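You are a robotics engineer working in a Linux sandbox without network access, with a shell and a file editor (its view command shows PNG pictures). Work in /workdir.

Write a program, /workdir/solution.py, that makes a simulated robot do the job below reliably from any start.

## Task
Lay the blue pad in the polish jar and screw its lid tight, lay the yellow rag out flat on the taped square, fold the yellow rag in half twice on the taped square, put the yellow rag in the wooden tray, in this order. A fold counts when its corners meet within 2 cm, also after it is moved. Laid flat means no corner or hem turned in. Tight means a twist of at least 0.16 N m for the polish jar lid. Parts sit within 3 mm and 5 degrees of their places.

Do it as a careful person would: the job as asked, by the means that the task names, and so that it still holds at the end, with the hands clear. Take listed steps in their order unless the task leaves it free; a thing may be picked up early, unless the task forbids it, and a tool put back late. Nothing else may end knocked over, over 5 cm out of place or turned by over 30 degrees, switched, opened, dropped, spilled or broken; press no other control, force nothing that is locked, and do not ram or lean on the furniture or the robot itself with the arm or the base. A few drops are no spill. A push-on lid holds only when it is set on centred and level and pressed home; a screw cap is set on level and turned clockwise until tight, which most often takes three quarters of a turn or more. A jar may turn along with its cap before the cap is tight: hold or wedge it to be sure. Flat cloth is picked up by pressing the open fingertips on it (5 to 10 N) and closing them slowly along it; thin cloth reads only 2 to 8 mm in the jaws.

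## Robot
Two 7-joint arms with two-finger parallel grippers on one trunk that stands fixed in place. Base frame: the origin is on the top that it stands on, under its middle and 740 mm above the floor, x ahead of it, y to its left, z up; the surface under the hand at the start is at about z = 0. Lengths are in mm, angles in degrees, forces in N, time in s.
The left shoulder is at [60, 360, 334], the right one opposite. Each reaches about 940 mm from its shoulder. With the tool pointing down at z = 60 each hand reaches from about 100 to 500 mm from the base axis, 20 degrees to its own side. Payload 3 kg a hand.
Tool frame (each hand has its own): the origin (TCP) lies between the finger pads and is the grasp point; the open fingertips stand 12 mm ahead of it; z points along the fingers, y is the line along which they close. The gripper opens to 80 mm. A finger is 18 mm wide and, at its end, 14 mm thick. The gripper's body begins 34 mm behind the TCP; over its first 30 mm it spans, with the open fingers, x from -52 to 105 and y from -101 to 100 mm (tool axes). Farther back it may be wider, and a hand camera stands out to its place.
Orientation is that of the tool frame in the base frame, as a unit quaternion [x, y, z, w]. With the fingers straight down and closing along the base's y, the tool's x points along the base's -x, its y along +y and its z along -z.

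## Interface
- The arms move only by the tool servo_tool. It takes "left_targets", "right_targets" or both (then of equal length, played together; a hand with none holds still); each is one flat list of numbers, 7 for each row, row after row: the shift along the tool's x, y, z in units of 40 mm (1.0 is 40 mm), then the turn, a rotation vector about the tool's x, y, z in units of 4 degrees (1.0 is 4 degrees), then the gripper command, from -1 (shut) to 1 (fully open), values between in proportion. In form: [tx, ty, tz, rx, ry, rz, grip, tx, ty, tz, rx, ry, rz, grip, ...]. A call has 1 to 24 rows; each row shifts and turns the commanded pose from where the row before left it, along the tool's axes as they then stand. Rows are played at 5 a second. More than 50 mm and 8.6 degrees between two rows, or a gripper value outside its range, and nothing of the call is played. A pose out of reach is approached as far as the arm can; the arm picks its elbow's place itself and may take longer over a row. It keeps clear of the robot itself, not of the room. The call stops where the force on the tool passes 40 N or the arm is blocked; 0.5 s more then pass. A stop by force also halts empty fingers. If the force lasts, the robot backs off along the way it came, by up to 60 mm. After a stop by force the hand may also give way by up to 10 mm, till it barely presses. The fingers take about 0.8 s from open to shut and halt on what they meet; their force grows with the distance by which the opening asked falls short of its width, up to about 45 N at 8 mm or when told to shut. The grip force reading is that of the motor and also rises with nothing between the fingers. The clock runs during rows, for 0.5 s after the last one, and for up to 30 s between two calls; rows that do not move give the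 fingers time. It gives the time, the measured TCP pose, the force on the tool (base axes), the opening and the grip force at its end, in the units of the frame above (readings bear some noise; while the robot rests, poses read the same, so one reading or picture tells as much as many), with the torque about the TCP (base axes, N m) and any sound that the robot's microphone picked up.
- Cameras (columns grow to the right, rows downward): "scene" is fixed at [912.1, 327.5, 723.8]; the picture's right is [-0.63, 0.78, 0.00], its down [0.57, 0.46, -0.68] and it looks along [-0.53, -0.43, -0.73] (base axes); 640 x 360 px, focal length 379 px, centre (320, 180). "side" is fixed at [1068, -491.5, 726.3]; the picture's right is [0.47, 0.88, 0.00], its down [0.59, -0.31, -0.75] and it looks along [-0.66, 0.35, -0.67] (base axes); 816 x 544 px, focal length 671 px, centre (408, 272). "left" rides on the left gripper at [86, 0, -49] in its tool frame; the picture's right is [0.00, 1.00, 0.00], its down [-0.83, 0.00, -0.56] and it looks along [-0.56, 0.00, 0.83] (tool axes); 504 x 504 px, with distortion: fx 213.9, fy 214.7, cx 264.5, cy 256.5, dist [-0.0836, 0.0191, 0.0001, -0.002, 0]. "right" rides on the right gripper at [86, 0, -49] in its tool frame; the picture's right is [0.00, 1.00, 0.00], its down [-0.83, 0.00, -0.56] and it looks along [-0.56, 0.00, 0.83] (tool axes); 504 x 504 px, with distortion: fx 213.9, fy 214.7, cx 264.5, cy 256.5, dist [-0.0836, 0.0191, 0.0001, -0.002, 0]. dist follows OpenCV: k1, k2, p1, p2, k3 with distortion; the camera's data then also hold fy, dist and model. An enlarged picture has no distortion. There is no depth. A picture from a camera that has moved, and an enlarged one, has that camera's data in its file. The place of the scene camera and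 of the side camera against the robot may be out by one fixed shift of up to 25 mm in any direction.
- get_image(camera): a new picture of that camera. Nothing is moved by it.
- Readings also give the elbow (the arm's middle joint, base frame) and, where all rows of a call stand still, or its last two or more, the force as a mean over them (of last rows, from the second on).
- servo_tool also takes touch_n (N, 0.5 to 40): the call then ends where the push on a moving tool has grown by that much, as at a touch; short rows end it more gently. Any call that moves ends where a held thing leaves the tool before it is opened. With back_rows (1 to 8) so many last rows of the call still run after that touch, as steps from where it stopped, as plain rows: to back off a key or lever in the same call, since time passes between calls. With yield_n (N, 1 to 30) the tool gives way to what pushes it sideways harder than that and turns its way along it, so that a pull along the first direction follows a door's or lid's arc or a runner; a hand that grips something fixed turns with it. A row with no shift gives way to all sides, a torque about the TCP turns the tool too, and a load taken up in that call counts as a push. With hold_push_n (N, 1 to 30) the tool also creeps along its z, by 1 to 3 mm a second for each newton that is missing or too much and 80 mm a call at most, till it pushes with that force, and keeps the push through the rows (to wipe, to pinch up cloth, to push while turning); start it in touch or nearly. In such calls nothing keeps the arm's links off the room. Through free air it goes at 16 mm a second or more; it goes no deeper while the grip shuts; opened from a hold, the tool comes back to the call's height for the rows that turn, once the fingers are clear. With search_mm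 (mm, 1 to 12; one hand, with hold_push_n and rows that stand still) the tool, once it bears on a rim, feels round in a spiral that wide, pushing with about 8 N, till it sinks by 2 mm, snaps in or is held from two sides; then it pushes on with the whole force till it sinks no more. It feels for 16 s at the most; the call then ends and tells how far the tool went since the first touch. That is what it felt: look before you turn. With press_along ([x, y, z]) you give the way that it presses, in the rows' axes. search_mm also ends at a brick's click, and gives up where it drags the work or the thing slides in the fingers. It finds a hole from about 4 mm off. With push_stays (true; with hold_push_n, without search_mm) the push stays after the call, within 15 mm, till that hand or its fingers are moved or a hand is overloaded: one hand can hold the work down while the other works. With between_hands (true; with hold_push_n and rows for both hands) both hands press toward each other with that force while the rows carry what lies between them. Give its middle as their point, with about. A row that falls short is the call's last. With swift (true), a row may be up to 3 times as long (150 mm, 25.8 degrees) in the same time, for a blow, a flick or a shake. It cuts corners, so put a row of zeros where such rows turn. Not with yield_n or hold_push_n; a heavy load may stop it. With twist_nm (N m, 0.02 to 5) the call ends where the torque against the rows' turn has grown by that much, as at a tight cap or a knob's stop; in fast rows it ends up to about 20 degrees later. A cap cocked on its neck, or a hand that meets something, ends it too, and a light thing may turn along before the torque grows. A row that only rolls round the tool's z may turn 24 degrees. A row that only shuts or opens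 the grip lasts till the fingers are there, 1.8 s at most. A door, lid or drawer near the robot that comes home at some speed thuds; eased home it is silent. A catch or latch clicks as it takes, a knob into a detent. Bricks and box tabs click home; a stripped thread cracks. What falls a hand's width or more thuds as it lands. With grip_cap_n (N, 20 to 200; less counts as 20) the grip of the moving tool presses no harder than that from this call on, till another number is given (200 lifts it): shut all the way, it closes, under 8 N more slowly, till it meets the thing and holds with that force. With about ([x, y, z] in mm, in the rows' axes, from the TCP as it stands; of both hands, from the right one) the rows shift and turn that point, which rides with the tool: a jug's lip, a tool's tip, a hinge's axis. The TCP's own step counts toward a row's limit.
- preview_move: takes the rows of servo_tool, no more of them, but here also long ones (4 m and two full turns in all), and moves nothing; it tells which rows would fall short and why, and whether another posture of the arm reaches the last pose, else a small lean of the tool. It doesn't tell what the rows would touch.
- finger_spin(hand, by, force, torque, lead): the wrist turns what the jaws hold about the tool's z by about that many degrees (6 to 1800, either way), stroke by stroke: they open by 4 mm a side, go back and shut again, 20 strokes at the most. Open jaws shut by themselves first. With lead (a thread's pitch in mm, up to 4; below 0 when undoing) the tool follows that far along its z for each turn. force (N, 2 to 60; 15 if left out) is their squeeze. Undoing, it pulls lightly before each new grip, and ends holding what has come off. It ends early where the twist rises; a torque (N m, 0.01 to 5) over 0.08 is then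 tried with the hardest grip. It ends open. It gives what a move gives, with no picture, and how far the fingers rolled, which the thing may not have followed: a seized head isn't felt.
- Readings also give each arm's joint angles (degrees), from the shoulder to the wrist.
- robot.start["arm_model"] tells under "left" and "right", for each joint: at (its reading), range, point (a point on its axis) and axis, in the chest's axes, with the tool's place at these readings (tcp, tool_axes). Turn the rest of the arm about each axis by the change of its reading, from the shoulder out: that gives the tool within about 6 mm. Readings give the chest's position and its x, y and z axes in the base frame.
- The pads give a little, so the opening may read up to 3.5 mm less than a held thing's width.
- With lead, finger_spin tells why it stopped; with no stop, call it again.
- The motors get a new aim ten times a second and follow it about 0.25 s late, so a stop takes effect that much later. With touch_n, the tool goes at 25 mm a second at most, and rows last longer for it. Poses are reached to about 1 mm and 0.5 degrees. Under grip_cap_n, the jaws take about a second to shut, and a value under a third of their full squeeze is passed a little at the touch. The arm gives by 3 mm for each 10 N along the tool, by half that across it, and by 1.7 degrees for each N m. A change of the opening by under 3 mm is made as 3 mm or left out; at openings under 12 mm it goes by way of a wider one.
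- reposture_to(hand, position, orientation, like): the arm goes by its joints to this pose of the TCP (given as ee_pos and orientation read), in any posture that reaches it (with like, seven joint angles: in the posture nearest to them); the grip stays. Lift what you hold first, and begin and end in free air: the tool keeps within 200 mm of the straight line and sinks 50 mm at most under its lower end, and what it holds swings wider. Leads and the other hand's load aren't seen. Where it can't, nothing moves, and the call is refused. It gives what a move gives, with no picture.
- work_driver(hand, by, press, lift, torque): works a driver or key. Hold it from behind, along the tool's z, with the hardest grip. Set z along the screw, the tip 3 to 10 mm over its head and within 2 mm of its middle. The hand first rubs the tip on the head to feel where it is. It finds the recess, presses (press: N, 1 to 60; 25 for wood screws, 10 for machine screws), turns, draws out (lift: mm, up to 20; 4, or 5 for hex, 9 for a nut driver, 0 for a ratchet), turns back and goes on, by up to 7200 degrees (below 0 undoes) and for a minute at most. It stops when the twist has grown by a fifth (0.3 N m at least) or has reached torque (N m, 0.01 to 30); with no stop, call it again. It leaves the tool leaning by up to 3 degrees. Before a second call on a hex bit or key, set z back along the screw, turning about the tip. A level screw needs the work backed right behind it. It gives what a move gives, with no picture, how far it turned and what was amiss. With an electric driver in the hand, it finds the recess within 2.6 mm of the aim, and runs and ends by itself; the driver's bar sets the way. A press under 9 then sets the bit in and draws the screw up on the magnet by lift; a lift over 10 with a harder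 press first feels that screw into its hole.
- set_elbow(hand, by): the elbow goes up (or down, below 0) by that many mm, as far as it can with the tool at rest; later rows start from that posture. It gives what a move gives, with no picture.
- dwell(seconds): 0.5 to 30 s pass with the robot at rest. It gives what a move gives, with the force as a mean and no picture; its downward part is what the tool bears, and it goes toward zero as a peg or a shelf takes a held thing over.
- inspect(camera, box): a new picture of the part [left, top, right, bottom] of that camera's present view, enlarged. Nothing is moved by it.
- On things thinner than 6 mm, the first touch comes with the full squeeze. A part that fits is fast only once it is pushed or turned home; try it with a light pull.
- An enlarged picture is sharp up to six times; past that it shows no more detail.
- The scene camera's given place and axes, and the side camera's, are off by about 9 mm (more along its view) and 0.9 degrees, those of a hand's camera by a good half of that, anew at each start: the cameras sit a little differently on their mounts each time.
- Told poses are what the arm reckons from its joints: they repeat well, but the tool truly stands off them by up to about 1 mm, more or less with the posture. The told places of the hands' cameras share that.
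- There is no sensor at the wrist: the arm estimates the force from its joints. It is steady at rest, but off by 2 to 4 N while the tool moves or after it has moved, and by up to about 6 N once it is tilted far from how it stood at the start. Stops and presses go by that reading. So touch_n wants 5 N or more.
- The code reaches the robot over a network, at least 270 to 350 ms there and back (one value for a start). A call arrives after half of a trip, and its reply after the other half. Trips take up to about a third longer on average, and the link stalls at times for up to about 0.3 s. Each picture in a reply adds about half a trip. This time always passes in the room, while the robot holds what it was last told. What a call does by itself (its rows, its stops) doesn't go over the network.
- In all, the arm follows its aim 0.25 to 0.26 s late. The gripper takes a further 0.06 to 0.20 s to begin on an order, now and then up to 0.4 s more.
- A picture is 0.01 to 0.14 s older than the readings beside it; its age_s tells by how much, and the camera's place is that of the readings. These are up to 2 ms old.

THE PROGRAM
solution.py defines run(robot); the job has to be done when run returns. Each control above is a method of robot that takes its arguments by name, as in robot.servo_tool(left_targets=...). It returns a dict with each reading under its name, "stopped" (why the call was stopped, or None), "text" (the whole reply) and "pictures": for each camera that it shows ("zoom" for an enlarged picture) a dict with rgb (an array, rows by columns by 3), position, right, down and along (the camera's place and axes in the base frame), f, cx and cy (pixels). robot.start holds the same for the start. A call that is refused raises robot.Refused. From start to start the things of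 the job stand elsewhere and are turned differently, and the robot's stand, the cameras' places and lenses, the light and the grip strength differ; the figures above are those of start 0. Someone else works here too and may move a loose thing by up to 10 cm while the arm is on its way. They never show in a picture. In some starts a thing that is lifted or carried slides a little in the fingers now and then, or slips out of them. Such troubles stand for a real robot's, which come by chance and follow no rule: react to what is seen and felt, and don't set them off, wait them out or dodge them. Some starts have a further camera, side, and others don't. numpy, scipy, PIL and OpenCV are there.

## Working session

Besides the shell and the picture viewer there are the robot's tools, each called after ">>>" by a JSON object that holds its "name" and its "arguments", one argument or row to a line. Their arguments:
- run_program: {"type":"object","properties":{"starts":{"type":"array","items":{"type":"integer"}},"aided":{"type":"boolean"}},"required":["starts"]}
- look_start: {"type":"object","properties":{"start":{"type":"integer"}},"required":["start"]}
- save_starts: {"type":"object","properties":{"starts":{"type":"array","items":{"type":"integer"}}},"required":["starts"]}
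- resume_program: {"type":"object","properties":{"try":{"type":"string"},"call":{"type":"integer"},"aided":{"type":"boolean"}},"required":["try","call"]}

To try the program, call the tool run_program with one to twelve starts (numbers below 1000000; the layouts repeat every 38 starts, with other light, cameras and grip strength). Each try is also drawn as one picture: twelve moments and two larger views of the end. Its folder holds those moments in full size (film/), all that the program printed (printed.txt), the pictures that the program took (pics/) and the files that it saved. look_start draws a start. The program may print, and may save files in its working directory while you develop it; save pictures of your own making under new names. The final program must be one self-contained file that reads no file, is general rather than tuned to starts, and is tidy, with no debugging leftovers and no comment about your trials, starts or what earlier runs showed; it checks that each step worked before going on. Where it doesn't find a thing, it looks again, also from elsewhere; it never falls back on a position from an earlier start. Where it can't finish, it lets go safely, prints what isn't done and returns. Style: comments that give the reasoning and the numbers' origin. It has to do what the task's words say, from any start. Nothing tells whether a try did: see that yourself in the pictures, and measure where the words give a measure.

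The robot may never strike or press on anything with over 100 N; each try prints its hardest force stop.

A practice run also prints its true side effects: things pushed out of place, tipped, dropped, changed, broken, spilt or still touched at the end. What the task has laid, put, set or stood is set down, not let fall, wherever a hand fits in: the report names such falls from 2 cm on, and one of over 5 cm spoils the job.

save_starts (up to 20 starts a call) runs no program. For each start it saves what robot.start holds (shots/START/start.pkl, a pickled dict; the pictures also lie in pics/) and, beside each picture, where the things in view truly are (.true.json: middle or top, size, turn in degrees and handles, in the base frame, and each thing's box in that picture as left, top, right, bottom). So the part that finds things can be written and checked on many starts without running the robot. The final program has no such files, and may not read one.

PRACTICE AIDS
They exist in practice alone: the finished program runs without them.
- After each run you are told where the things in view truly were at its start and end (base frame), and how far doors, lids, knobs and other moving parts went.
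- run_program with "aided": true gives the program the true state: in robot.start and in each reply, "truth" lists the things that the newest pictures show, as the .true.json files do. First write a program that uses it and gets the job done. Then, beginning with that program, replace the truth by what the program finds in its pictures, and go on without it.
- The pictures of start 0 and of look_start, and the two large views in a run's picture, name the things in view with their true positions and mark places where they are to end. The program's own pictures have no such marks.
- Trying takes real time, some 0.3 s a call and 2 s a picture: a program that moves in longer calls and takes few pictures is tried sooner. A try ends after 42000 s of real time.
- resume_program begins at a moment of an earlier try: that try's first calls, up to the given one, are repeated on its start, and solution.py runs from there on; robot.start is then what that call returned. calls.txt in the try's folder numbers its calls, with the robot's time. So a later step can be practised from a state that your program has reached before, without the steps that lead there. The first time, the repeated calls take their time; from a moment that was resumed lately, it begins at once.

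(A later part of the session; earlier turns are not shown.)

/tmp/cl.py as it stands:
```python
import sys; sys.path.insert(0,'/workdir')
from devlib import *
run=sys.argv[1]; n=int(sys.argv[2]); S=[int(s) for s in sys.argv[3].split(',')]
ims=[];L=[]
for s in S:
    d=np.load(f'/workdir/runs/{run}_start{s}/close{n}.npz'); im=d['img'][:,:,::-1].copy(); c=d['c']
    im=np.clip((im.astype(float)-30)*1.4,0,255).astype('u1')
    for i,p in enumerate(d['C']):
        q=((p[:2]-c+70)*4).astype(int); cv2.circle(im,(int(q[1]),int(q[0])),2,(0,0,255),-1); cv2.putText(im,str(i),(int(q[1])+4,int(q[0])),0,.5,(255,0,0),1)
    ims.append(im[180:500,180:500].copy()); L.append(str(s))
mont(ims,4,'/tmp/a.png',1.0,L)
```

```bash
cd /workdir; for n in round polish ragsee; do echo "#### $n"; cat src/$n.py; done
```

```text
#### round
def warmth(colours):
    """1 for the jar's brown, its label and its wax; 0 for the top and the board."""
    return np.clip((-blueness(colours) - 0.04) / 0.08, 0, 1)


def greenness(colours):
    red, green, blue = np.moveaxis(colours, -1, 0)
    return (green - np.maximum(red, blue)) / (red + green + blue + 15)


def darkness(colours):
    """1 for the lid's black. The board in shadow is as dark, but green."""
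    red, green, blue = np.moveaxis(colours, -1, 0)
    total = colours.sum(-1) + 15
    dark = np.clip(np.log(0.75 * np.percentile(total, 70) / total) / 0.5, 0, 1) * (total > 15)
    return dark * np.clip(1.5 - (np.abs(green - red) + np.abs(green - blue)) / total / 0.08, 0, 1)


def padness(colours):
    return np.clip((blueness(colours) - 0.05) / 0.12, 0, 1)


# A round thing: its radius and height, how to tell its colour, the band (radii) in which that
# colour shows from above, and the circles that show as edges. A circle is (radius, height,
# side); it shows on the camera's side (1), on the far side (-1) or all round (0).
Kind = namedtuple("Kind", "name radius height colour band circles")
JAR = Kind("jar", 26, 51, warmth, (0, 24),
           ((19.5, 51, 0), (22.3, 49.5, -1), (26, 32.5, 1), (26, 5.5, 1), (26, 0.5, 1)))
LID = Kind("lid", 27, 14, darkness, (0, 25), ((26.5, 12.7, -1), (25, 14, 1), (26.5, 0, 1)))
PAD = Kind("pad", 17, 16, padness, (0, 16), ((16.7, 14.5, -1), (15.3, 16, 1), (16.7, 0.5, 1)))


def spots(view, kind, grid, z):
    """Likely places of a thing in a picture from above, best first."""
    like = kind.colour(view.plan(grid, z)).astype(np.float32)
    reach = int((kind.radius + 14) / grid.step)
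    radii = np.hypot(*np.indices((2 * reach + 1,) * 2) - reach) * grid.step
    inside = (radii >= kind.band[0]) & (radii <= kind.band[1])
    outside = (radii > kind.radius + 5) & (radii < kind.radius + 13)
    score = cv2.filter2D(like, -1, (inside / inside.sum() - outside / outside.sum()).astype(np.float32))
    score = np.pad(cv2.GaussianBlur(score, (0, 0), 2)[reach:-reach, reach:-reach], reach)
    peaks = np.argwhere((score == ndimage.maximum_filter(score, 2 * reach)) & (score > 0.3))
    return [at(grid.place(p), z) for p in sorted(peaks, key=lambda p: -score[tuple(p)])]


def find_board(view, grid):
    """What shows of the green board (230 by 80 mm) as a Box, or None."""
    green = cv2.GaussianBlur(greenness(view.plan(grid, BOARD_TOP)), (0, 0), 1.5) > 0.012
    labels, count = ndimage.label(ndimage.binary_opening(green, iterations=3))
    if not count:
        return None
    cells = np.argwhere(labels == 1 + np.bincount(labels.ravel())[1:].argmax())
    middle, size, yaw = cv2.minAreaRect(grid.place(cells).astype(np.float32))
    return Box(middle, np.array(size) / 2, yaw) if 120 < max(size) < 260 else None


def share(view, colour, centre, radii):
    """How much of a level ring between two radii shows this colour."""
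    points = Grid(centre, radii[1]).points(centre[2])
    off = np.linalg.norm(points - centre, axis=-1)
    return float(colour(view.sample(points))[(off >= radii[0]) & (off <= radii[1])].mean())


class Edges:
    """Colour edges of a picture at several blurs, as a tensor that gives their strength
    across any direction. The logarithm makes them the same in light and in shadow."""

    BLURS = (12, 6, 3, 1.5)

    def __init__(self, view):
        self.view, self.tensors = view, {}
        log = np.log(view.rgb + 12)
        log += 1.5 * (log - log.mean(axis=-1, keepdims=True))  # shadows have no hue edge
        for blur in self.BLURS:
            soft = cv2.GaussianBlur(log, (0, 0), blur) * blur
            y, x = np.gradient(soft, axis=(0, 1))
            self.tensors[blur] = np.dstack([(x * x).sum(-1), (x * y).sum(-1), (y * y).sum(-1)])

    def support(self, kind, poses, blur=BLURS[-1]):
        """For each pose (middle of the top, lean in x and y), how well its circles lie on
        edges, from 0 to 1."""
        axis = np.column_stack([poses[:, 3:], np.ones(len(poses))])
        axis /= np.linalg.norm(axis, axis=1, keepdims=True)
        side = np.cross(axis, self.view.pos - poses[:, :3])
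        side /= np.linalg.norm(side, axis=1, keepdims=True)
        toward = np.cross(side, axis)
        strengths = []
        for radius, height, part in kind.circles:
            ring = heading(np.linspace(*{1: (-72, 72, 20), -1: (80, 280, 28), 0: (0, 351, 40)}[part]))
            pixels = self.view.project((poses[:, :3] - (kind.height - height) * axis)[:, None] + radius * (
                ring[:, :1] * toward[:, None] + ring[:, 1:] * side[:, None])).astype(np.float32)
            x, y = np.moveaxis(np.gradient(pixels, axis=1), -1, 0)
            xx, xy, yy = np.moveaxis(cv2.remap(self.tensors[blur], pixels[..., 0], pixels[..., 1],
                                               cv2.INTER_LINEAR), -1, 0)
            energy = np.maximum(xx * y * y - 2 * xy * x * y + yy * x * x, 0)
            strengths.append(np.sqrt(energy / (x * x + y * y + 1e-6)))
        strengths = np.concatenate(strengths, axis=1)
        return (strengths / (strengths + 0.1)).mean(axis=1)


class Thing:
    """Where a round thing is, fitted to the edges in one or more pictures by a random
    search that narrows as the blur is taken off."""

    def __init__(self, kind, views, top):
        edges = [Edges(view) for view in views]
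        random = np.random.default_rng(0)
        found = []
        for leaning in (0.05, 0.3):  # once as if it stood level, once as if it leant on something
            mean, covariance = np.r_[top, 0, 0], np.diag(np.square([4, 4, 6, leaning, leaning]))
            for blur in np.repeat(Edges.BLURS, 5):
                poses = random.multivariate_normal(mean, covariance, 600)
                best = poses[np.argsort(-sum(e.support(kind, poses, blur) for e in edges))[:50]]
                covariance = 0.25 * covariance + (best - mean).T @ (best - mean) / len(best)
                mean = best.mean(axis=0)
            found.append(([float(e.support(kind, mean[None])[0]) for e in edges], mean))
        fits, self.pose = max(found, key=lambda f: sum(f[0]))
        self.kind, self.views, self.fit = kind, views, min(fits)
        self.top, self.axis = self.pose[:3], unit([*self.pose[3:], 1])
        self.tilt = float(np.degrees(np.arccos(self.axis[2])))


#### polish
class Polish:
    """The pad, the jar and its lid: the left hand's work, in the frame of the taped square."""

    # Camera places and yaws for a look from above; the first shows the bench's left part.
    LOOKOUTS = (((20, 320), 0), ((-70, 380), -50), ((20, 140), 20), ((60, 330), -150))
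    # How far under a thing's top the fingertips go, the opening asked for, and the least opening
    # that shows a hold. The pad is soft: 10 mm of squeeze holds it with about 6 N.
    GRIPS = {JAR: (27, 0, 47), LID: (11, 0, 47), PAD: (8, 24, 24.6)}
    FOUND = 0.26  # a thing's edges support its fit by 0.3 to 0.75, the bare bench by 0.2 at most
    START_YAW = 55  # a clockwise stroke begins at this end of the wrist's range

    def __init__(self, rig, eyes):
        self.rig, self.eyes = rig, eyes
        self.places = {JAR: [], PAD: [], LID: []}
        self.board = Box(self.LOOKOUTS[0][0], 0, 0)

    def do(self):
        """Looks at the jar and does what it needs next, so that whatever failed is done again."""
        for _ in range(10):
            jar = self.find(JAR)
            # A jar on the board's edge would tip under the lid, one by the tape be hit later.
            if jar.tilt > 6 or jar.top[1] < 255:
                if self.take(jar):
                    self.set_down(JAR)
            elif not self.has_pad(jar):
                self.lay_pad(jar)
            elif self.close(jar):
                return
        raise Unfinished("the pad or the lid would not stay in place")

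    def overlook(self, xy, yaw):
        axes, grid = down(yaw, 18), Grid(xy, 270, 1.5)
        self.rig.travel(left=(at(xy, 350) - axes @ self.eyes.lenses["left"].pos, axes))
        view = self.eyes.view("left")
        keep(self, "over", [view])  #dev
        for kind in self.places:
            # Half of the board's height serves for a thing on it as for one beside it.
            self.places[kind] = [place for place in spots(view, kind, grid, BOARD_TOP / 2 + kind.height)
                                 if self.rig.reaches("left", place[:2])]
        self.board = find_board(view, grid) or self.board

    def examine(self, kind, top):
        """Fits a thing to pictures from all round it, in which the camera's errors cancel."""
        rig = self.rig
        yaws = sorted(self.START_YAW - 90 * np.arange(4), reverse=rig.yaw("left") > -80)
        rig.travel(left=(at(top, max(top[2] + 72, 105)), down(rig.yaw("left"))))
        views = []
        for yaw in yaws:
            rig.roll("left", rig.yaw("left") - yaw)
            views.append(self.eyes.close_view("left", top - UP * kind.height / 2, 55))
        thing = Thing(kind, views, top)
        keep(self, kind.name, views, thing, top)  #dev
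        return thing if thing.fit > self.FOUND and thing.tilt < 40 else None

    def find(self, kind):
        """Tries where the thing was last seen, then looks over the bench from several places."""
        for lookout in (None, *self.LOOKOUTS):
            if lookout:
                self.overlook(*lookout)
            for place in self.places[kind][:2 if lookout else 1]:
                thing = self.examine(kind, place)
                if thing:
                    self.places[kind] = [thing.top]
                    return thing
        raise Unfinished("the %s can't be found" % kind.name)

    def still_there(self, thing):
        """A last look, since someone may have moved it; a shift of 3 mm halves the support."""
        view = self.eyes.close_view("left", thing.top - UP * thing.kind.height / 2, 55)
        support = Edges(view).support(thing.kind, thing.pose[None])[0]
        print("   last look %s %.2f of %.2f" % (thing.kind.name, support, thing.fit))  #dev
        return support > 0.7 * thing.fit

    @staticmethod
    def has_pad(jar):
        """Blue fills the mouth from every side, and none shows over the rim."""
        mouth = jar.top - 2 * UP
        return all(share(view, padness, mouth, (0, 12)) > 0.7 and share(view, padness, mouth, (22, 28)) < 0.1
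                   for view in jar.views)

    def holds(self, kind):
        return self.GRIPS[kind][2] < self.rig.width("left") < 2 * kind.radius + 4

    def grip_axes(self, thing, tcp, opening):
        """Axes for a grip along the thing's axis, at the yaw that best keeps the fingers and the
        gripper's body off what lies around."""
        lean = turn(np.cross(UP, thing.axis), thing.tilt)
        ground = Grid(tcp, 130, 4).points().reshape(-1, 3)
        ground[self.board.inset(ground) > -2, 2] = BOARD_TOP
        around = np.concatenate([ground] + [Grid(places[0], kind.radius, 3).points(places[0][2]).reshape(-1, 3)
                                            for kind, places in self.places.items()
                                            if places and kind is not thing.kind])

        def cost(yaw):
            x, y, z = ((around - tcp) @ lean @ down(yaw)).T
            fingers = (np.abs(x) < 13) & (np.abs(np.abs(y) - opening / 2 - 8) < 13) & (z < TIPS + 1)
            body = (x > -55) & (x < 108) & (np.abs(y) < 103) & (z < -31)
            # On a leaning thing the camera goes to the high side and the jaws lie level.
            askew = thing.tilt * abs(wrap(yaw - bearing(thing.axis)))
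            return 50 * fingers.sum() + 10 * body.sum() + askew / 10 + abs(yaw - self.rig.yaw("left")) / 5

        return lean @ down(min(np.arange(-250, 51, 5), key=cost))

    def take(self, thing):
        """Picks a thing up and holds it level. False, with empty jaws, if that fails."""
        rig = self.rig
        depth, squeeze, _ = self.GRIPS[thing.kind]
        opening = 2 * thing.kind.radius + 18
        tcp = thing.top + thing.axis * (TIPS - depth)
        axes, above = self.grip_axes(thing, tcp, opening), tcp + 50 * thing.axis
        if not (rig.follow([dict(left=(at(above, rig.aim["left"][0][2]), axes, opening)), dict(left=(above,))])
                and self.still_there(thing)):
            return False
        if (rig.move(left=(tcp + (depth + 8) * thing.axis,), step=20)
                and rig.follow([dict(left=(tcp,), step=5)], touch_n=10)):
            rig.move(left=(None, None, squeeze))
        state(self, "gripped", False)  #dev
        gripped = self.holds(thing.kind)
        if not gripped:
            rig.move(left=(None, None, opening))
        rig.follow([dict(left=(tcp + 15 * thing.axis,), step=8), dict(left=(at(tcp, 105), down(rig.yaw("left"))))])
        return gripped and self.holds(thing.kind)

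    def set_down(self, kind):
        """Stands what the hand holds on the nearest free part of the board."""
        rig = self.rig
        places = Grid(self.board.middle, 120, 4).points().reshape(-1, 3)
        room = np.minimum(self.board.inset(places) - 30, places[:, 1] - 280)
        for other, seen_at in self.places.items():
            if seen_at and other is not kind:
                room = np.minimum(room, np.linalg.norm((places - seen_at[0])[:, :2], axis=1) - 70)
        way = np.linalg.norm((places - rig.pos("left"))[:, :2], axis=1)
        place = places[np.argmin(way - 20 * np.minimum(room, 0))]
        grip = kind.height - self.GRIPS[kind][0] + TIPS
        rig.follow([dict(left=(at(place, rig.aim["left"][0][2]),)),
                    dict(left=(at(place, BOARD_TOP + grip + 8),), step=20)])
        rig.lower("left", grip - 4)
        rig.release("left", 2 * kind.radius + 18)
        rig.move(left=(at(place, 120),), step=25)
        self.places[kind] = [at(place, BOARD_TOP + kind.height)]

    def carry(self, kind, jar):
        """Brings a thing over the jar. Returns the jar as it stands then, or None."""
        rig = self.rig
        if not self.take(self.find(kind)):
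            return None
        above = jar.top + 72 * UP
        rig.follow([dict(left=(at(rig.pos("left"), above[2]),)), dict(left=(above,))])
        rig.roll("left", rig.yaw("left") - self.START_YAW)
        if not self.still_there(jar):
            jar = self.find(JAR)
            rig.move(left=(jar.top + 72 * UP,))
            rig.roll("left", rig.yaw("left") - self.START_YAW)
        if not self.holds(kind):
            return None
        return jar if jar.tilt <= 6 else self.set_down(kind)

    def lay_pad(self, jar):
        """The fingers don't fit into the mouth, so they stop 2 mm over the rim, with the pad's
        lower part in it and a few mm left to sink."""
        rig = self.rig
        jar = self.carry(PAD, jar)
        if jar:
            rig.move(left=(jar.top + 26 * UP,), step=25)
            rig.follow([dict(left=(jar.top + (TIPS + 2) * UP,), step=4)], touch_n=10)
            rig.follow([dict(left=(None, None, 42), rest=2), dict(left=(jar.top + 72 * UP,), step=20)])
            state(self, "laid")  #dev
            self.places[PAD] = [jar.top]

    def close(self, jar):
        """Sets the lid on and screws it down. Its top stands 13 mm over the jar's where it rests
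        on the rim, 8 mm on the start of the thread and 2.5 mm when it is home."""
        rig = self.rig
        jar = self.carry(LID, jar)
        if not jar:
            return False
        rig.follow([dict(left=(jar.top + 24 * UP,), step=25), dict(left=(jar.top + 17 * UP,), step=4),
                    dict(left=(jar.top + 10.5 * UP,), step=1.5, rest=3)])
        state(self, "set on %.1f" % (rig.pos("left")[2] - jar.top[2]))  #dev
        if rig.pos("left")[2] > jar.top[2] + 12:
            rig.play({"left": [(*rig.aim["left"], 0)] * 3}, hold_push_n=10, search_mm=4)
            rig.sync(["left"])
            state(self, "searched")  #dev
        place = rig.pos("left")
        for attempt in range(3):
            place = self.screw(place, jar.top[2], regrip=attempt > 0)
            self.places[JAR], self.places[LID] = [at(place, jar.top[2])], [at(place, jar.top[2] + 5)]
            lid = self.examine(LID, self.places[LID][0])
            if not lid or any(share(view, padness, lid.top, (0, 20)) > 0.1 for view in lid.views):
                return False
            height, place = lid.top[2] - jar.top[2], lid.top
            print("  LID height %.1f tilt %.1f" % (height, lid.tilt))  #dev
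            if height < 4.2 and lid.tilt < 5:
                return True
            if height > 10 or lid.tilt > 7:
                break
        if self.take(lid):
            self.set_down(LID)
        return False

    def screw(self, place, jar_top, regrip):
        """The thread takes 450 degrees. No second hand fits beside this one to hold the jar, so the
        jar is wedged between lid and board: under 30 N it turns along only at about 0.28 N m."""
        rig = self.rig
        for degrees, push in ((305, 20), (305, 20), (130, 30)):
            if regrip:
                rig.roll("left", rig.yaw("left") - self.START_YAW)
                rig.follow([dict(left=(at(place, max(place[2], jar_top + 4.5)), down(self.START_YAW), 66),
                                 step=15, rest=1), dict(left=(None, None, 0))])
            if not self.holds(LID):
                break
            rig.roll("left", degrees, 13, hold_push_n=push, twist_nm=0.45)
            state(self, "stroke")  #dev
            rig.release("left", 66)
            place, regrip = rig.pos("left"), True
        rig.release("left", 66)
        rig.move(left=(at(place, jar_top + 75),), step=20)
        return place


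#### ragsee
def yellowness(colours):
    """The rag reads 0.13; the top, the tape, the wood and the green board read about 0."""
    red, green, blue = np.moveaxis(colours, -1, 0)
    return np.minimum(2 * green - red - blue, (red - blue) / 2) / (red + green + blue + 15)


def woodiness(colours):
    """1 for the tray's brown, 0 for the grey top, the tape and the rag."""
    return np.clip((-blueness(colours) - 0.08) / 0.08, 0, 1) * (yellowness(colours) < 0.06)


Tip = namedtuple("Tip", "place inward angle")


class Outline:
    """The rag's outline in a picture from above, on a grid of 1 mm."""

    def __init__(self, view, grid, z=2.0):
        yellow = cv2.GaussianBlur(yellowness(view.plan(grid, z)), (0, 0), 1.0)
        # The edge lies at about half the rag's value; the core keeps stray specks out.
        core = ndimage.binary_opening(yellow > 0.075, iterations=2)
        mask = (yellow > 0.055) & ndimage.binary_dilation(core, iterations=12)
        contours, _ = cv2.findContours(mask.astype(np.uint8), cv2.RETR_EXTERNAL, cv2.CHAIN_APPROX_NONE)
        contour = max(contours, key=cv2.contourArea, default=np.zeros((1, 1, 2), np.int32))
        self.mask = cv2.drawContours(np.zeros(grid.shape, np.uint8), [contour], 0, 1, -1)
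        self.grid, self.points = grid, grid.place(contour[:, 0, ::-1])
        self.area = float(self.mask.sum())
        self.centre = grid.place(np.argwhere(self.mask).mean(axis=0))
        self.yaw = wrap(4 * cv2.minAreaRect(self.points.astype(np.float32))[2]) / 4
        # Counter-clockwise: far left, near left, near right, far right. Sides 0 to 3 (left, near,
        # right, far) each run from the corner of that number.
        diagonals = heading(self.yaw + np.array([45, 135, 225, 315]))
        self.corners = self.points[(self.points @ diagonals.T).argmax(axis=0)]
        # Where lines fitted to the sides meet, a curled or blurred corner would lie if it were flat.
        lines = [self.line(side) for side in range(4)]
        meets = np.array([np.cross(lines[side - 1], lines[side]) for side in range(4)])
        if np.abs(meets[:, 2]).min() > 0.9:
            self.corners = meets[:, :2] / meets[:, 2:]
        self.sides = np.linalg.norm(np.roll(self.corners, -1, axis=0) - self.corners, axis=1)

    def edge(self, a, b, share=0.8):
        """The outline's points by the middle part of the line from a to b, and how far inside it they lie."""
        along, offsets = unit(b - a), self.points - (a + b) / 2
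        depths = offsets @ across(along)
        near = (np.abs(offsets @ along) < share * length(b - a) / 2) & (np.abs(depths) < 70)
        return (self.points[near], depths[near]) if near.sum() > 1 else (np.array([a, b]), np.zeros(2))

    def line(self, side):
        points, _ = self.edge(self.corners[side], self.corners[(side + 1) % 4])
        way, point = cv2.fitLine(points.astype(np.float32), cv2.DIST_L1, 0, 0.01, 0.01).reshape(2, 2)
        return np.r_[across(way), -across(way) @ point]

    def strays(self):
        """How far the outline strays from its four straight sides."""
        corners = self.corners.astype(np.float32)
        return max(abs(cv2.pointPolygonTest(corners, point, True)) for point in self.points[::2].tolist())

    def misfit(self, size):
        """By how many mm it differs from a rectangle of this size (along x and y)."""
        return max(np.abs(self.sides - np.tile(size, 2)).max(), self.strays())

    def middle(self, side, inset=0.0):
        """The middle of a side, moved in by `inset`, and the way inward."""
        a, b = self.corners[side], self.corners[(side + 1) % 4]
        inward = across(unit(b - a))
        return (a + b) / 2 + (np.median(self.edge(a, b, 0.15)[1]) + inset) * inward, inward

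    def tips(self):
        """Where the outline comes to a point: (place, way inward, angle). The angle is the
        share of a disc around the point that the rag covers."""
        radius = 30
        offsets = np.indices((2 * radius + 1,) * 2) - radius
        disc = (np.hypot(*offsets) <= radius).astype(np.float32)
        rows, columns = np.round(self.grid.cell(self.points)).astype(int).T
        cover, x, y = (cv2.filter2D(self.mask.astype(np.float32), -1, kernel)[rows, columns]
                       for kernel in (disc, *(disc * offsets).astype(np.float32)))
        angles = 360 * cover / disc.sum()
        found = []
        for i in np.argsort(angles):
            if angles[i] < 150 and all(length(self.points[i] - tip.place) > 40 for tip in found):
                found.append(Tip(self.points[i], unit([x[i], y[i]]), float(angles[i])))
        return found


def find_tray(view, around):
    """The tray's rim as a Box, or None: the square with wood just inside its edge and none
    just outside. The fit is 1 when that holds all round; blur leaves about 0.8 of it."""
    grid = Grid(around, 360, 2)
    wood = woodiness(view.plan(grid, TRAY_RIM)).astype(np.float32)
    offsets = np.moveaxis(np.indices((141, 141)) - 70, 0, -1) * grid.step
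    best = (0.55, None)
    for yaw in np.arange(-45, 45, 1.5):
        out = np.abs(offsets @ heading([yaw, yaw + 90]).T).max(axis=-1) - TRAY_SIDE / 2
        inside, outside = (out > -10) & (out < 0), (out > 0) & (out < 10)
        fit = cv2.filter2D(wood, -1, (inside / inside.sum() - outside / outside.sum()).astype(np.float32))
        if fit.max() > best[0]:
            best = (fit.max(), Box(grid.place(np.unravel_index(fit.argmax(), fit.shape)), TRAY_SIDE / 2, yaw))
    return best[1]
```

```bash
cd /workdir; for n in dev dev2 dev3 m28 m32; do echo "#### $n"; cat src/$n.py; done; cat sp.py; cat cl2.sh; cat lk.py; cat mock.py
```

```text
#### dev
import builtins, os
def start_no(): return int(os.getcwd().split('start')[-1].split('_')[0])
_log=open('log.txt','a')
def print(*a):
    builtins.print(*a,file=_log,flush=True)
def rag(r):
    t=[t for t in r.get('truth',[]) if t['name']=='yellow rag']
    return t[0] if t else None
def ragp(r):
    t=rag(r)
    return f"RAG {[[int(x) for x in c] for c in t['own_corners']]} open {t['lies_open']} top {t['top_z']}" if t else 'RAG none'

_play=Rig.play
def _logged(self,paths,**o):
    ok=_play(self,paths,**o)
    why=self.now['stopped'] or 'reach '+' '.join(l for l in self.now['text'].split('\n') if 'out of reach' in l)
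    if not ok and 'as much as was asked' not in why: print('    cut',int(self.now['time']),why[:150],*[lst(self.now[h+'_joint angles']) for h in paths])
    return ok
Rig.play=_logged
#### dev2
import pickle
np.set_printoptions(precision=0, suppress=True, linewidth=200)
VAR={}
def lst(a): return str(np.round(a).astype(int).tolist()).replace(' ','')
def TC(job,fresh=True,cam='right'):
    r=job.rig.robot.get_image(camera=cam) if fresh else job.eyes.reply
    t=rag(r)
    if not t and fresh: t=rag(job.rig.robot.get_image(camera='scene'))
    return (np.array([job.rig.frame.point(c) for c in t['own_corners']]),t) if t else (None,None)
def order(job,C):
    # corners in the order far right, far left, near left, near right of the last flat state
    if C is None: return C
    d=[length(C[i]-C[i-1]) for i in range(4)]
    if min(d)>280: job.order=[int((C[:,:2]@v).argmax()) for v in ((1,-1),(1,1),(-1,1),(-1,-1))]
    return C[getattr(job,'order',[0,1,2,3])]
def offs(C,u):
    v=across(u); D=(C[:,:2]-C[1,:2])@np.array([u,v]).T
    return 'u'+lst(D[:,0])+' v'+lst(D[:,1])+' max %d'%max(length(a-b) for a in C for b in C)
def describe(C,t,u=np.array([1.,0])):
    d=lambda i,j:length(C[i]-C[j]); big=max(d(i,j) for i in range(4) for j in range(4))
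    if big<110: return 'Q '+offs(C,u)+' z'+lst(C[:,2])+' top %d'%t['top_z']
    if max(d(0,1),d(2,3))<80: return 'H far'+lst((C[0]-C[1])[:2])+' near'+lst((C[3]-C[2])[:2])+' top %d'%t['top_z']
    if t['lies_open']>.85: return 'F '+lst([d(1,2),d(2,3),d(3,0),d(0,1)])+' z'+lst(C[:,2])+' mid'+lst(C.mean(0)[:2])+' top %d %.2f'%(t['top_z'],t['lies_open'])
    return 'C '+lst(C[:,:2])+' top %d %.2f'%(t['top_z'],t['lies_open'])
def save(tag,view,**k):
    n=len([f for f in os.listdir('.') if f.startswith('look')])
    pickle.dump(dict(view=dict(view.__dict__,rgb=view.rgb.clip(0,255).round().astype('u1')),**k),open('look%02d_%s.pkl'%(n,tag),'wb'))
def seen(job,o,view,u=np.array([1.,0])):
    C,t=TC(job,False); C=order(job,C); job.look_y=-1 if o.centre[1]<-220 else 0
    if view: save('look',view,C=C,t=t)
    print('SEEN t%d'%job.rig.now['time'],lst(o.sides),'s%d'%o.strays(),'A%.1f'%(o.area/1e3),'|',describe(C,t,u) if t else '')
def gather(job,tag,v):
    K,t=TC(job); u=-across(v)
    if not t: return tag
    K=K[getattr(job,'order',[0,1,2,3])]
    return '%s f%d n%d sk%d'%(tag,(K[1]-K[0])[:2]@u,(K[3]-K[2])[:2]@u,(K[2]+K[3]-K[0]-K[1])[:2]@v/2)
def closeup(job,o,tag):
    job.rig.travel(right=(at(o.centre+[0,55],230),down(90,30),80))
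    v=job.eyes.close_view('right',at(o.centre,8),125); C,t=TC(job,False); save(tag,v,C=order(job,C),t=t,centre=o.centre)
def forced(job):
    f=job.tries<=VAR.get('again',0)
    return f
def quick(job,yaw):
    C,t=TC(job); C=order(job,C)
    return describe(C,t,heading(yaw)) if t else ''
def ruin(job):
    # after the tray, or when told, the good fold is undone to practise the recovery
    return job.look_y<0
def run(robot):
    try: main(robot)
    except Exception:
        import traceback; print(traceback.format_exc())
#### dev3
import pickle
NAMES={'jar':'polish jar','pad':'blue polish pad','lid':'polish jar lid'}
def true_things(job,r):
    return {k:(job.rig.frame.point(t['centre']),t['yaw'],t['tilt']) for k,n in NAMES.items() for t in r.get('truth',[]) if t['name']==n and 'centre' in t}
def f1(a): return str(np.round(np.asarray(a,float),1).tolist()).replace(' ','')
def keep(job,tag,views,thing=None,top=None):
    T=true_things(job,job.eyes.reply); n=len([f for f in os.listdir('.') if f.startswith('keep')])
    D=[dict(v.__dict__,rgb=v.rgb.clip(0,255).round().astype('u1')) for v in views]
    pickle.dump(dict(views=D,T=T,top=top,pose=thing.pose if thing else None),open('keep%02d_%s.pkl'%(n,tag),'wb'))
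    if thing:
        c=thing.top-thing.axis*thing.kind.height/2; t=T.get(tag)
        print('SAW t%d'%job.rig.now['time'],tag,f1(thing.top),'t%.0f fit %.2f'%(thing.tilt,thing.fit),*(('err',f1(c-t[0]),'t%d'%t[2]) if t else ()))
def state(job,tag,look=True):
    g=job.rig; r=g.now; s=''
    if look:
        T=true_things(job,g.robot.get_image(camera='left'))
        if 'jar' in T:
            j=T['jar']; s='jar%s y%d t%d'%(lst(j[0]),j[1],j[2])+''.join(' %s%s y%d t%d'%(k,lst(T[k][0]-j[0]),wrap(T[k][1]-j[1]),T[k][2]) for k in ('pad','lid') if k in T and length(T[k][0]-j[0])<60)
    print('  %s t%d'%(tag,r['time']),f1(g.pos('left')),'F'+lst(g.force('left')),'M%.2f w%.1f g%d'%(r['left_moment'][2],g.width('left'),r['left_finger_force']),s)
#### m28
STARTS=[38,39,40,41,42,45,46,47,49,51,64,70]
def rel(p):
    T=true_things(p,p.rig.robot.get_image(camera='left'))
    if 'lid' not in T or 'jar' not in T: T=true_things(p,p.rig.robot.get_image(camera='scene'))
    return 'rel%.1f jar%d z%.1f'%(wrap(T['lid'][1]-T['jar'][1]),T['jar'][1],T['lid'][0][2]-T['jar'][0][2]) if 'lid' in T and 'jar' in T else 'unseen'
def screw_test(self,place,jar_top,regrip):
    g=self.rig; Polish.screw=_screw
    def again(yaw=55):
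        g.release('left',66); p=g.pos('left'); g.roll('left',g.yaw('left')-yaw)
        g.follow([dict(left=(at(p,max(p[2],jar_top+4.5)),down(yaw)),rest=1),dict(left=(None,None,0))])
    g.roll('left',305,13,hold_push_n=20); again(); g.roll('left',260,13,hold_push_n=5); g.sync(['left']); print(' T push5',rel(self)); again()
    for push in (10,20,30):
        g.roll('left',70,10,hold_push_n=push); g.sync(['left']); print(' T push',push,rel(self),'M%.2f'%g.now['left_moment'][2])
    again(0); p=g.pos('left'); top=p+115*UP
    g.move(left=(top,),step=20); c=top-UP*(p[2]-(jar_top-35))
    print(' T lifted',rel(self))
    ok=[g.move(right=(c+[0,-200,90],down(90,-60),72)),g.move(right=(c+[0,-70,0],down(90,-90))),g.follow([dict(right=(c,),step=6)],touch_n=8)]
    print(' T reach',ok,g.pos('right')-c)
    if all(ok):
        g.move(right=(None,None,0)); print(' T held w%.1f'%g.width('right'),rel(self))
        for i,d in enumerate((3,3,3,3,3,3,4,4,5,5,-8,-5,-5,-5,-10)):
            g.roll('left',d,3); r=g.robot.dwell(seconds=.5)
            print(' T %d'%d,rel(self),'Ml%.2f Mr%.2f'%(r['left_moment'][2],r['right_moment'][2]))
        g.release('right',72)
    g.move(right=(c+[0,-90,0],),step=15); g.move(right=(c+[0,-250,150],down(90,-30)))
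    g.move(left=(at(p,p[2]+8),),step=20); g.lower('left',p[2]-6); g.release('left',66); g.travel(right=Rag.PARKED['right'])
    return self.screw(g.pos('left'),jar_top,True)
_screw=Polish.screw
def main(robot):
    k=STARTS.index(start_no()) if start_no() in STARTS else 0
    VAR.update(tip=(17,12)[k%2],w0=(70,58)[k%2],yl=(-45,-45,-110)[k%3],zr=(60,72)[k//6],again=int(k%4==3),sh=(-3,-5)[k//2%2],w1=54,st=(0,2)[k//6],roll=(0,30)[k%2],
       bc=(0,-3,-3)[k//4],bh=(0,-3,1)[k//4],tries=7,**[dict(zt=80,zm=62,v=18),dict(zt=95,zm=90,v=18),dict(zt=80,zm=70,v=40)][k%3])
    print('VAR',*['%s=%s'%x for x in VAR.items()])
    if k in (0,2,5): Polish.screw=screw_test; VAR['tries']=5
    g=Rig(robot); e=Eyes(g); p=Polish(g,e)
    g.travel(right=Rag.PARKED['right'])
    if 'mock' in os.getcwd(): return mock_run(g,e,p)
    p.do(); print('JAR DONE t%d'%g.now['time'])
    Rag(g,e,p.places[JAR][0]).do(); print('RAG DONE t%d'%g.now['time'])
    g.clear()
def mock_run(g,e,p):
    class T: pass
    def ex(kind,top):
        t=T(); t.kind,t.top,t.axis,t.tilt,t.fit,t.pose,t.views=kind,np.array(top),UP,0,0,np.r_[top,0,0],[e.view('left')]; return t
    Polish.examine(p,JAR,at((0,300),63)); p.overlook(*p.LOOKOUTS[0]); p.examine=ex; p.holds=lambda k:True; p.still_there=lambda t:True
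    p.places={JAR:[at((0,300),63)],PAD:[at((80,300),28)],LID:[at((160,300),26)]}
    j=p.find(JAR); p.has_pad(j); p.take(j); p.set_down(JAR); p.lay_pad(j); p.close(j)
    r=Rag(g,e,j.top); r.tries=0; r.tray=Box((30,-350),120,5); globals()['find_tray']=lambda *a:Box((30,-350),120,5)
    o=r.look(); r.spread(r.best_grips(o)); r.shake_out(o); r.fold_first(o); r.fold_second(o); r.put_away(o); VAR['tries']=2
    try: r.do()
    except Unfinished as x: print(x)
    g.clear(); print('END')
#### m32
STARTS=[38,39,40,41,42,45,46,47,49,51,64,70]
def main(robot):
    k=STARTS.index(start_no()) if start_no() in STARTS else 0
    L=[(66,4),(66,8),(50,6)]
    VAR.update(w1=[(38,),(46,),(54,)][k%3],roll=(0,30)[k//6],fi=(28,40)[k%2],fy=45,over=(4,16)[k//3%2],w0=58,z0=12.8,z1=12.7,wear=14,again=0,lay=L[k%3:]+L[:k%3],tries=30,tmax=480,unfold=1)
    print('VAR',*['%s=%s'%x for x in VAR.items()])
    g=Rig(robot); e=Eyes(g)
    if 'mock' in os.getcwd(): return mock_run(g,e)
    T=true_things(type('J',(),dict(rig=g)),robot.start); r=Rag(g,e,T['jar'][0]); r.do()
def mock_run(g,e):
    r=Rag(g,e,at((0,300),63)); r.tries=0; r.tray=Box((30,-350),120,5); globals()['find_tray']=lambda *a:Box((30,-350),120,5)
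    o=r.look(); r.spread(r.best_grips(o)); r.spread(r.flap_grips(o)); r.shake_out(o,True); r.fold_first(o); r.fold_second(o); r.put_away(o); VAR['tries']=3; VAR['tmax']=1e4
    try: r.do()
    except Unfinished as x: print(x)
    g.clear(); print('END')
# one token for each step
import sys,re,json,numpy as np
def steps(run,s):
    L=[l.strip() for l in open(f'runs/{run}_start{s}/log.txt')]; out=[]; cur=None
    for l in L:
        if l.startswith('SEEN'):
            m=re.match(r'SEEN t(\d+) (\S+) s(\d+) A(\d+)\S* \| ?(.*)',l); st=dict(t=int(m[1]),sides=json.loads(m[2]),s=int(m[3]),A=int(m[4]),truth=m[5])
            if cur: cur['after']=st; out.append(cur)
            cur=dict(before=st,lines=[])
        elif cur: cur['lines'].append(l)
    return out
def state(st):
    t=st['truth']
    if t.startswith('F'): return 'F%s/s%d/z%d'%(t.split()[-1].lstrip('0'),st['s'],max(json.loads(re.search(r'z(\S+)',t)[1])))
    if t.startswith('H'): return 'H%d/s%d'%(max(np.hypot(*json.loads(x)) for x in re.findall(r'\[\S+\]',t)),st['s'])
    if t.startswith('Q'): return 'Q%s/s%d'%(re.search(r'max (\d+)',t)[1],st['s'])
    return 'C%d'%st['A']
def action(c):
    T=' | '.join(c['lines']); g=re.search(r'grips (\S+) (\S+)',T); a=''
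    if g:
        l,r=map(np.array,map(json.loads,g.groups()))
        a='flap' if c['before']['truth'].startswith('H') and 'cost' not in T else 'x' if c['before']['A']<95 else 'far' if min(l[0],r[0])>60 else 'near' if max(l[0],r[0])<-60 else 'L' if min(l[1],r[1])>60 else 'R' if max(l[1],r[1])<-60 else 'x'
        t=re.search(r'taut (\d+)',T); a+=t[1] if t else '-'
        y=re.search(r'lay (\d+) (\d+)',T)
        if y: a+='(%s,%s)'%y.groups()
    elif 'shake' in T: a='shake'
    elif '| G ' in T: a='fold2'
    elif 'w1' in T: a='fold1:'+re.search(r'w1 (\d+)',T)[1]
    else: a='?'
    if 'LOST' in T: a+='LOST'
    if 'w0.0' in T: a+='*'*len(re.findall(r'pinch[^|]*w0.0',T))
    if 'limit at' in T: a+='!F'
    if 'other arm' in T: a+='!arm'
    elif 'out of reach' in T: a+='!reach'
    return a
if __name__=='__main__':
    import glob
    for run in sys.argv[1:]:
        for s in sorted(int(f.split('start')[1]) for f in glob.glob(f'runs/{run}_start*')):
            print(s,*['%s>%s'%(action(c),state(c['after'])) for c in steps(run,s)])
#!/bin/bash
python cl.py "$@" | sed -E 's/ repost [lr] \[[^]]*\] \[[^]]*\]//g; s/CUT:reach[^C]*/CUT:reach /g; s/(CUT:reach )+/CUT:reach /g; s/(CUT:arms )+/CUT:arms /g' | cut -c1-${W:-170}
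import sys,glob,pickle,cv2,numpy as np
from devlib import *
use('head','const','geo','view','tape','ragsee')
def getview(D):
    v=View.__new__(View); v.__dict__.update(D['view']); v.rgb=v.rgb.astype(np.float32); return v
def plan(f,half=270,step=1.0,centre=(0,0),mark=True,z=2):
    D=pickle.load(open(f,'rb')); v=getview(D); c=D.get('centre',centre); g=Grid(c,half,step)
    im=v.plan(g,z).clip(0,255).astype('u1')[...,::-1].copy()
    if mark and D['C'] is not None:
        for p in D['C']:
            q=v.on_plane(v.flat_pixels(v.project(p)),z)[0]
            r,cc=g.cell(q); cv2.circle(im,(int(cc),int(r)),3,(0,0,255),-1)
    return im[::-1,::-1].copy()
if __name__=='__main__':
    run=sys.argv[1]; F=[];L=[]
    for a in sys.argv[4:]:
        s,idx=a.split(':'); fs=sorted(glob.glob(f'runs/{run}_start{s}/look*.pkl'))
        for i in (range(len(fs)) if idx=='' else map(int,idx.split(','))):
            F.append(plan(fs[i],*( (270,1.) if 'look.pkl' in fs[i] else (135,.5,(0,0),True,10)))); L.append(f'{s}:{i}')
    mont(F,int(sys.argv[2]),'/tmp/a.png',float(sys.argv[3]),L)
"""Smoke test: kinematics only, pictures drawn from a fixed plan view."""
import sys,os,pickle,copy,json,numpy as np,cv2
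from scipy.spatial.transform import Rotation as Rot
class Refused(Exception): pass
class Mock:
    Refused=Refused
    def __init__(s,n):
        s.start=pickle.load(open(f'/workdir/shots/{n}/start.pkl','rb')); s.t=0; s.calls=0
        s.truth=json.load(open(f'/workdir/shots/{n}/pics/000_scene.true.json'))['things']; s.start['truth']=s.truth
        for t in s.truth:
            if t['name']=='yellow rag': t['lies_open']=1; t['own_corners']=[[660,-200,1],[660,-195,1],[300,-195,1],[300,-200,1]]
        s.p={h:np.array(s.start[h+'_ee_pos'],float) for h in('left','right')}
        s.R={h:Rot.from_quat(s.start[h+'_orientation']).as_matrix() for h in s.p}; s.w={h:80 for h in s.p}
        M=np.full((1200,1600,3),120,np.uint8); s.M=M
        def box(x0,x1,y0,y1,c): M[x0:x1,y0+800:y1+800]=c
        box(275,685,-349,69,(40,90,200)); box(295,665,-329,49,(120,120,120)); box(313,647,-323,43,(220,200,60))
        for h in s.p: s.start['pictures'][h]=s.pic(h)
    def pic(s,h):
        R=s.R[h]; P=dict(position=s.p[h]+R@[86,0,-49],right=R@[0,1,0],down=R@[-.829,0,-.559],along=R@[-.559,0,.829],f=214.,cx=252.,cy=252.)
        v,u=np.indices((504,504)); d=((u-252)/214)[...,None]*P['right']+((v-252)/214)[...,None]*P['down']+P['along']
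        k=-P['position'][2]/np.minimum(d[...,2],-1e-3); X=P['position']+d*k[...,None]
        P['rgb']=cv2.remap(s.M,(X[...,1]+800).astype('f4'),X[...,0].astype('f4'),cv2.INTER_LINEAR,borderValue=(100,100,100)); return P
    def rep(s,**k):
        s.calls+=1; r=dict(time=s.t,stopped=None,text='',truth=s.truth,pictures={},**k)
        for h in s.p: r.update({h+'_ee_pos':s.p[h].round(1).tolist(),h+'_orientation':Rot.from_matrix(s.R[h]).as_quat().tolist(),h+'_width':max(s.w[h],3),h+'_force':[0,0,0],h+'_moment':[0,0,0],h+'_finger_force':1.,h+'_joint angles':[0]*7})
        return r
    def servo_tool(s,left_targets=None,right_targets=None,**o):
        for h,T in(('left',left_targets),('right',right_targets)):
            if T is None: continue
            T=np.array(T).reshape(-1,7); assert 1<=len(T)<=24; n=len(T)
            for r in T:
                m=3 if o.get('swift') else 1; roll=np.linalg.norm(r[3:5])<1e-6
                assert np.linalg.norm(r[:3])*40<=50*m and np.linalg.norm(r[3:6])*4<=(24 if roll else 8.6*m),r
                s.p[h]=s.p[h]+s.R[h]@r[:3]*40; s.R[h]=s.R[h]@Rot.from_rotvec(r[3:6]*4,degrees=True).as_matrix(); s.w[h]=(r[6]+1)*40
        s.t+=n/5+.8; return s.rep()
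    def get_image(s,camera):
        r=s.rep(); r['pictures']={camera:s.pic(camera if camera in s.p else 'right')}; return r
    def inspect(s,camera,box):
        r=s.rep(); r['pictures']={'zoom':s.pic(camera if camera in s.p else 'right')}; return r
    def reposture_to(s,hand,position,orientation,like=None):
        s.p[hand]=np.array(position,float); s.R[hand]=Rot.from_quat(orientation).as_matrix(); return s.rep()
    def dwell(s,seconds): return s.rep()
    def preview_move(s,**k): return s.rep()
if __name__=='__main__':
    n=int(sys.argv[1]) if len(sys.argv)>1 else 0
    d=f'/tmp/mock_start{n}'; os.makedirs(d,exist_ok=True); os.chdir(d); open('log.txt','w')
    G={}; exec(compile(open('/workdir/solution.py').read(),'solution.py','exec'),G); m=Mock(n); G['run'](m); print('mock ok',m.calls,'calls',round(m.t),'s')
```

```bash
cd /workdir; python sp.py 041; echo; python sp.py 040 | cut -c1-420
```

```text
38 x277(66,4)*>F.96/s9/z8 R-!arm>F.96/s9/z8 L369(50,6)>F1.00/s4/z3 fold1:38>H3/s2 flap261(66,8)!arm>F.99/s7/z1 L338LOST>C41 x355(66,4)>F.96/s30/z7 L388(66,8)!F>F.90/s8/z14 far358(50,6)>F.98/s7/z18 fold1:38>H10/s10 flap352LOST*>C49
39 x299(66,8)>F.91/s38/z29 far306(50,6)*>C105 far331(66,4)>F1.00/s4/z6 fold1:46>H9/s5 flap296(50,6)**>F.86/s20/z5 far371(66,4)>F.99/s6/z16 fold1:46>H29/s4 flap256(50,6)*!arm>C103 R344(66,4)*>F1.00/s7/z20 L301(66,8)*>F.97/s8/z16
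40 x319(50,6)>F.98/s6/z2 fold1:54>H11/s5 flap300(66,8)*>F.99/s8/z4 R-!arm>F.99/s8/z4 L302LOST>C44 x363(66,8)>F.95/s38/z18 far380(50,6)>F.98/s11/z24 L304LOST>C58 shake>C56 x349(50,6)>C99 x351(66,4)*!reach>F.95/s9/z1
41 x303(66,4)>F.98/s10/z14 R368(66,8)>F.99/s6/z3 fold1:38*>H8/s3 shake!F>C53 x366(66,8)>F.93/s31/z8 R316(50,6)>F1.00/s6/z13 fold1:38>H7/s4 flap281(66,8)**>C72 x313(50,6)>C92 x307(66,4)*>C104 far331(66,8)>C91
42 x301(66,8)>F.96/s6/z30 R375(50,6)>F1.00/s5/z6 fold1:46*>H7/s3 flap269(66,8)*!arm>C61 x394(50,6)>C84 x367(66,4)>F.96/s9/z11 L310(66,8)>F.99/s9/z8 L371(50,6)>F.98/s3/z10 fold1:46>H5/s4 flap265(66,8)*!arm>C63 shake>H22/s55
45 x299(50,6)>F.96/s7/z32 R375(66,4)>F1.00/s4/z6 fold1:54*>H8/s4 flap230LOST*!arm>C48 x356(66,4)>C96 L310(66,8)>F.98/s7/z2 L372(50,6)>F.98/s8/z2 R327(66,4)>F.99/s6/z3 fold1:54>H6/s5 flap284(50,6)>F.97/s11/z7
46 x301(66,4)>F.98/s7/z7 R369(66,8)>F1.00/s5/z2 fold1:38>H6/s12 flap396(66,4)>C43 shake>C45 x393(50,6)>C33 x393(66,4)>C41 x311(66,8)>F.97/s20/z9 L360(50,6)>F1.00/s4/z7 fold1:38*>H20/s12 flap272(66,8)*>C66
47 x302(66,8)>F1.00/s5/z4 fold1:46>H24/s13 flap286(66,4)*>C64 x376(66,8)*>F.99/s5/z8 L329(50,6)>F.99/s4/z9 fold1:46>H3/s4 flap274(66,8)*>F.92/s12/z10 L317(50,6)>F.97/s8/z8 L369(66,4)>F1.00/s5/z9 fold1:46>H6/s3
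49 x394LOST>C47 x391(66,4)>C91 x341(66,8)>F.98/s8/z12 far371(50,6)>F.88/s20/z28 far349(66,4)*>C103 shake>C55 x381(50,6)>F.92/s15/z22 L332(66,4)>F.89/s7/z22 far330(66,8)>F.91/s4/z11 L329(50,6)>F.90/s4/z17
51 x292(66,4)>F.97/s12/z14 R366(66,8)>F.98/s7/z4 near362(50,6)>F.98/s6/z3 near-***!reach>F.98/s6/z3 R309(66,8)>F1.00/s3/z5 R369(50,6)>F1.00/s3/z2 fold1:38>H6/s11 shake>C28 x386(50,6)>C83 x290(66,4)>C87 x308LOST*>C51
64 x301(66,8)>F.99/s5/z10 R373(50,6)>F1.00/s5/z3 fold1:46>H13/s11 flap270(66,8)*>C63 x401(50,6)>C86 x342(66,4)**>C100 L264(66,8)!arm>C103 L370(50,6)>F1.00/s4/z7 fold1:46>H3/s3 flap-**!arm>H6/s10
70 x395LOST>C32 x352LOST>C38 x396(66,8)>C67 x386(50,6)>C104 near369(66,4)*>C98 near374(66,8)>C101 R-!arm>C101 near375(66,4)>C99 near340(66,8)**!reach>C90 shake>C39 x400(66,4)>C31

38 x298(66,28)>F.94/s13/z16 R349(66,28)>F.99/s6/z3 L321(66,28)>F1.00/s10/z1
39 x315(66,28)!F>F.98/s3/z2 R368(66,28)>F1.00/s4/z3 L334(66,28)>F1.00/s5/z4
40 x299(35,28)>F.93/s16/z25 R347(35,28)>F.97/s8/z6 L318(35,28)>F.97/s10/z2
41 x298(66,28)>F.97/s10/z15 R-***>F.96/s6/z4 L349(66,28)*>F.94/s44/z4
42 x296(66,28)>F.97/s5/z6 R350(66,28)>F.98/s6/z4 L317(66,28)>F1.00/s6/z2
45 x295(35,28)>F.92/s14/z31 R349(35,28)>F.97/s9/z3 L336(35,28)>F.99/s6/z1
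46 x295(66,28)>F.98/s6/z8 R365(66,28)>F.99/s7/z4 L303(66,28)**>F.98/s12/z3
47 x296(66,28)>F.90/s30/z17 R-***>F.92/s31/z2 L370(66,28)>F1.00/s3/z2
49 x300(35,28)>F.95/s10/z26 R-!arm>F.95/s11/z26 L337(35,28)*>F.99/s9/z9
51 x295(66,28)>F.93/s26/z23 R365(66,28)>F.99/s6/z5 R313(66,28)>F1.00/s3/z3
64 x295(66,28)>F.89/s4/z10 R379(66,28)>F.95/s35/z8 R314(66,28)>F1.00/s4/z4
70 x299(35,28)>F.91/s6/z33 R-!arm>F.91/s7/z33 L333(35,28)>F.98/s5/z12
```

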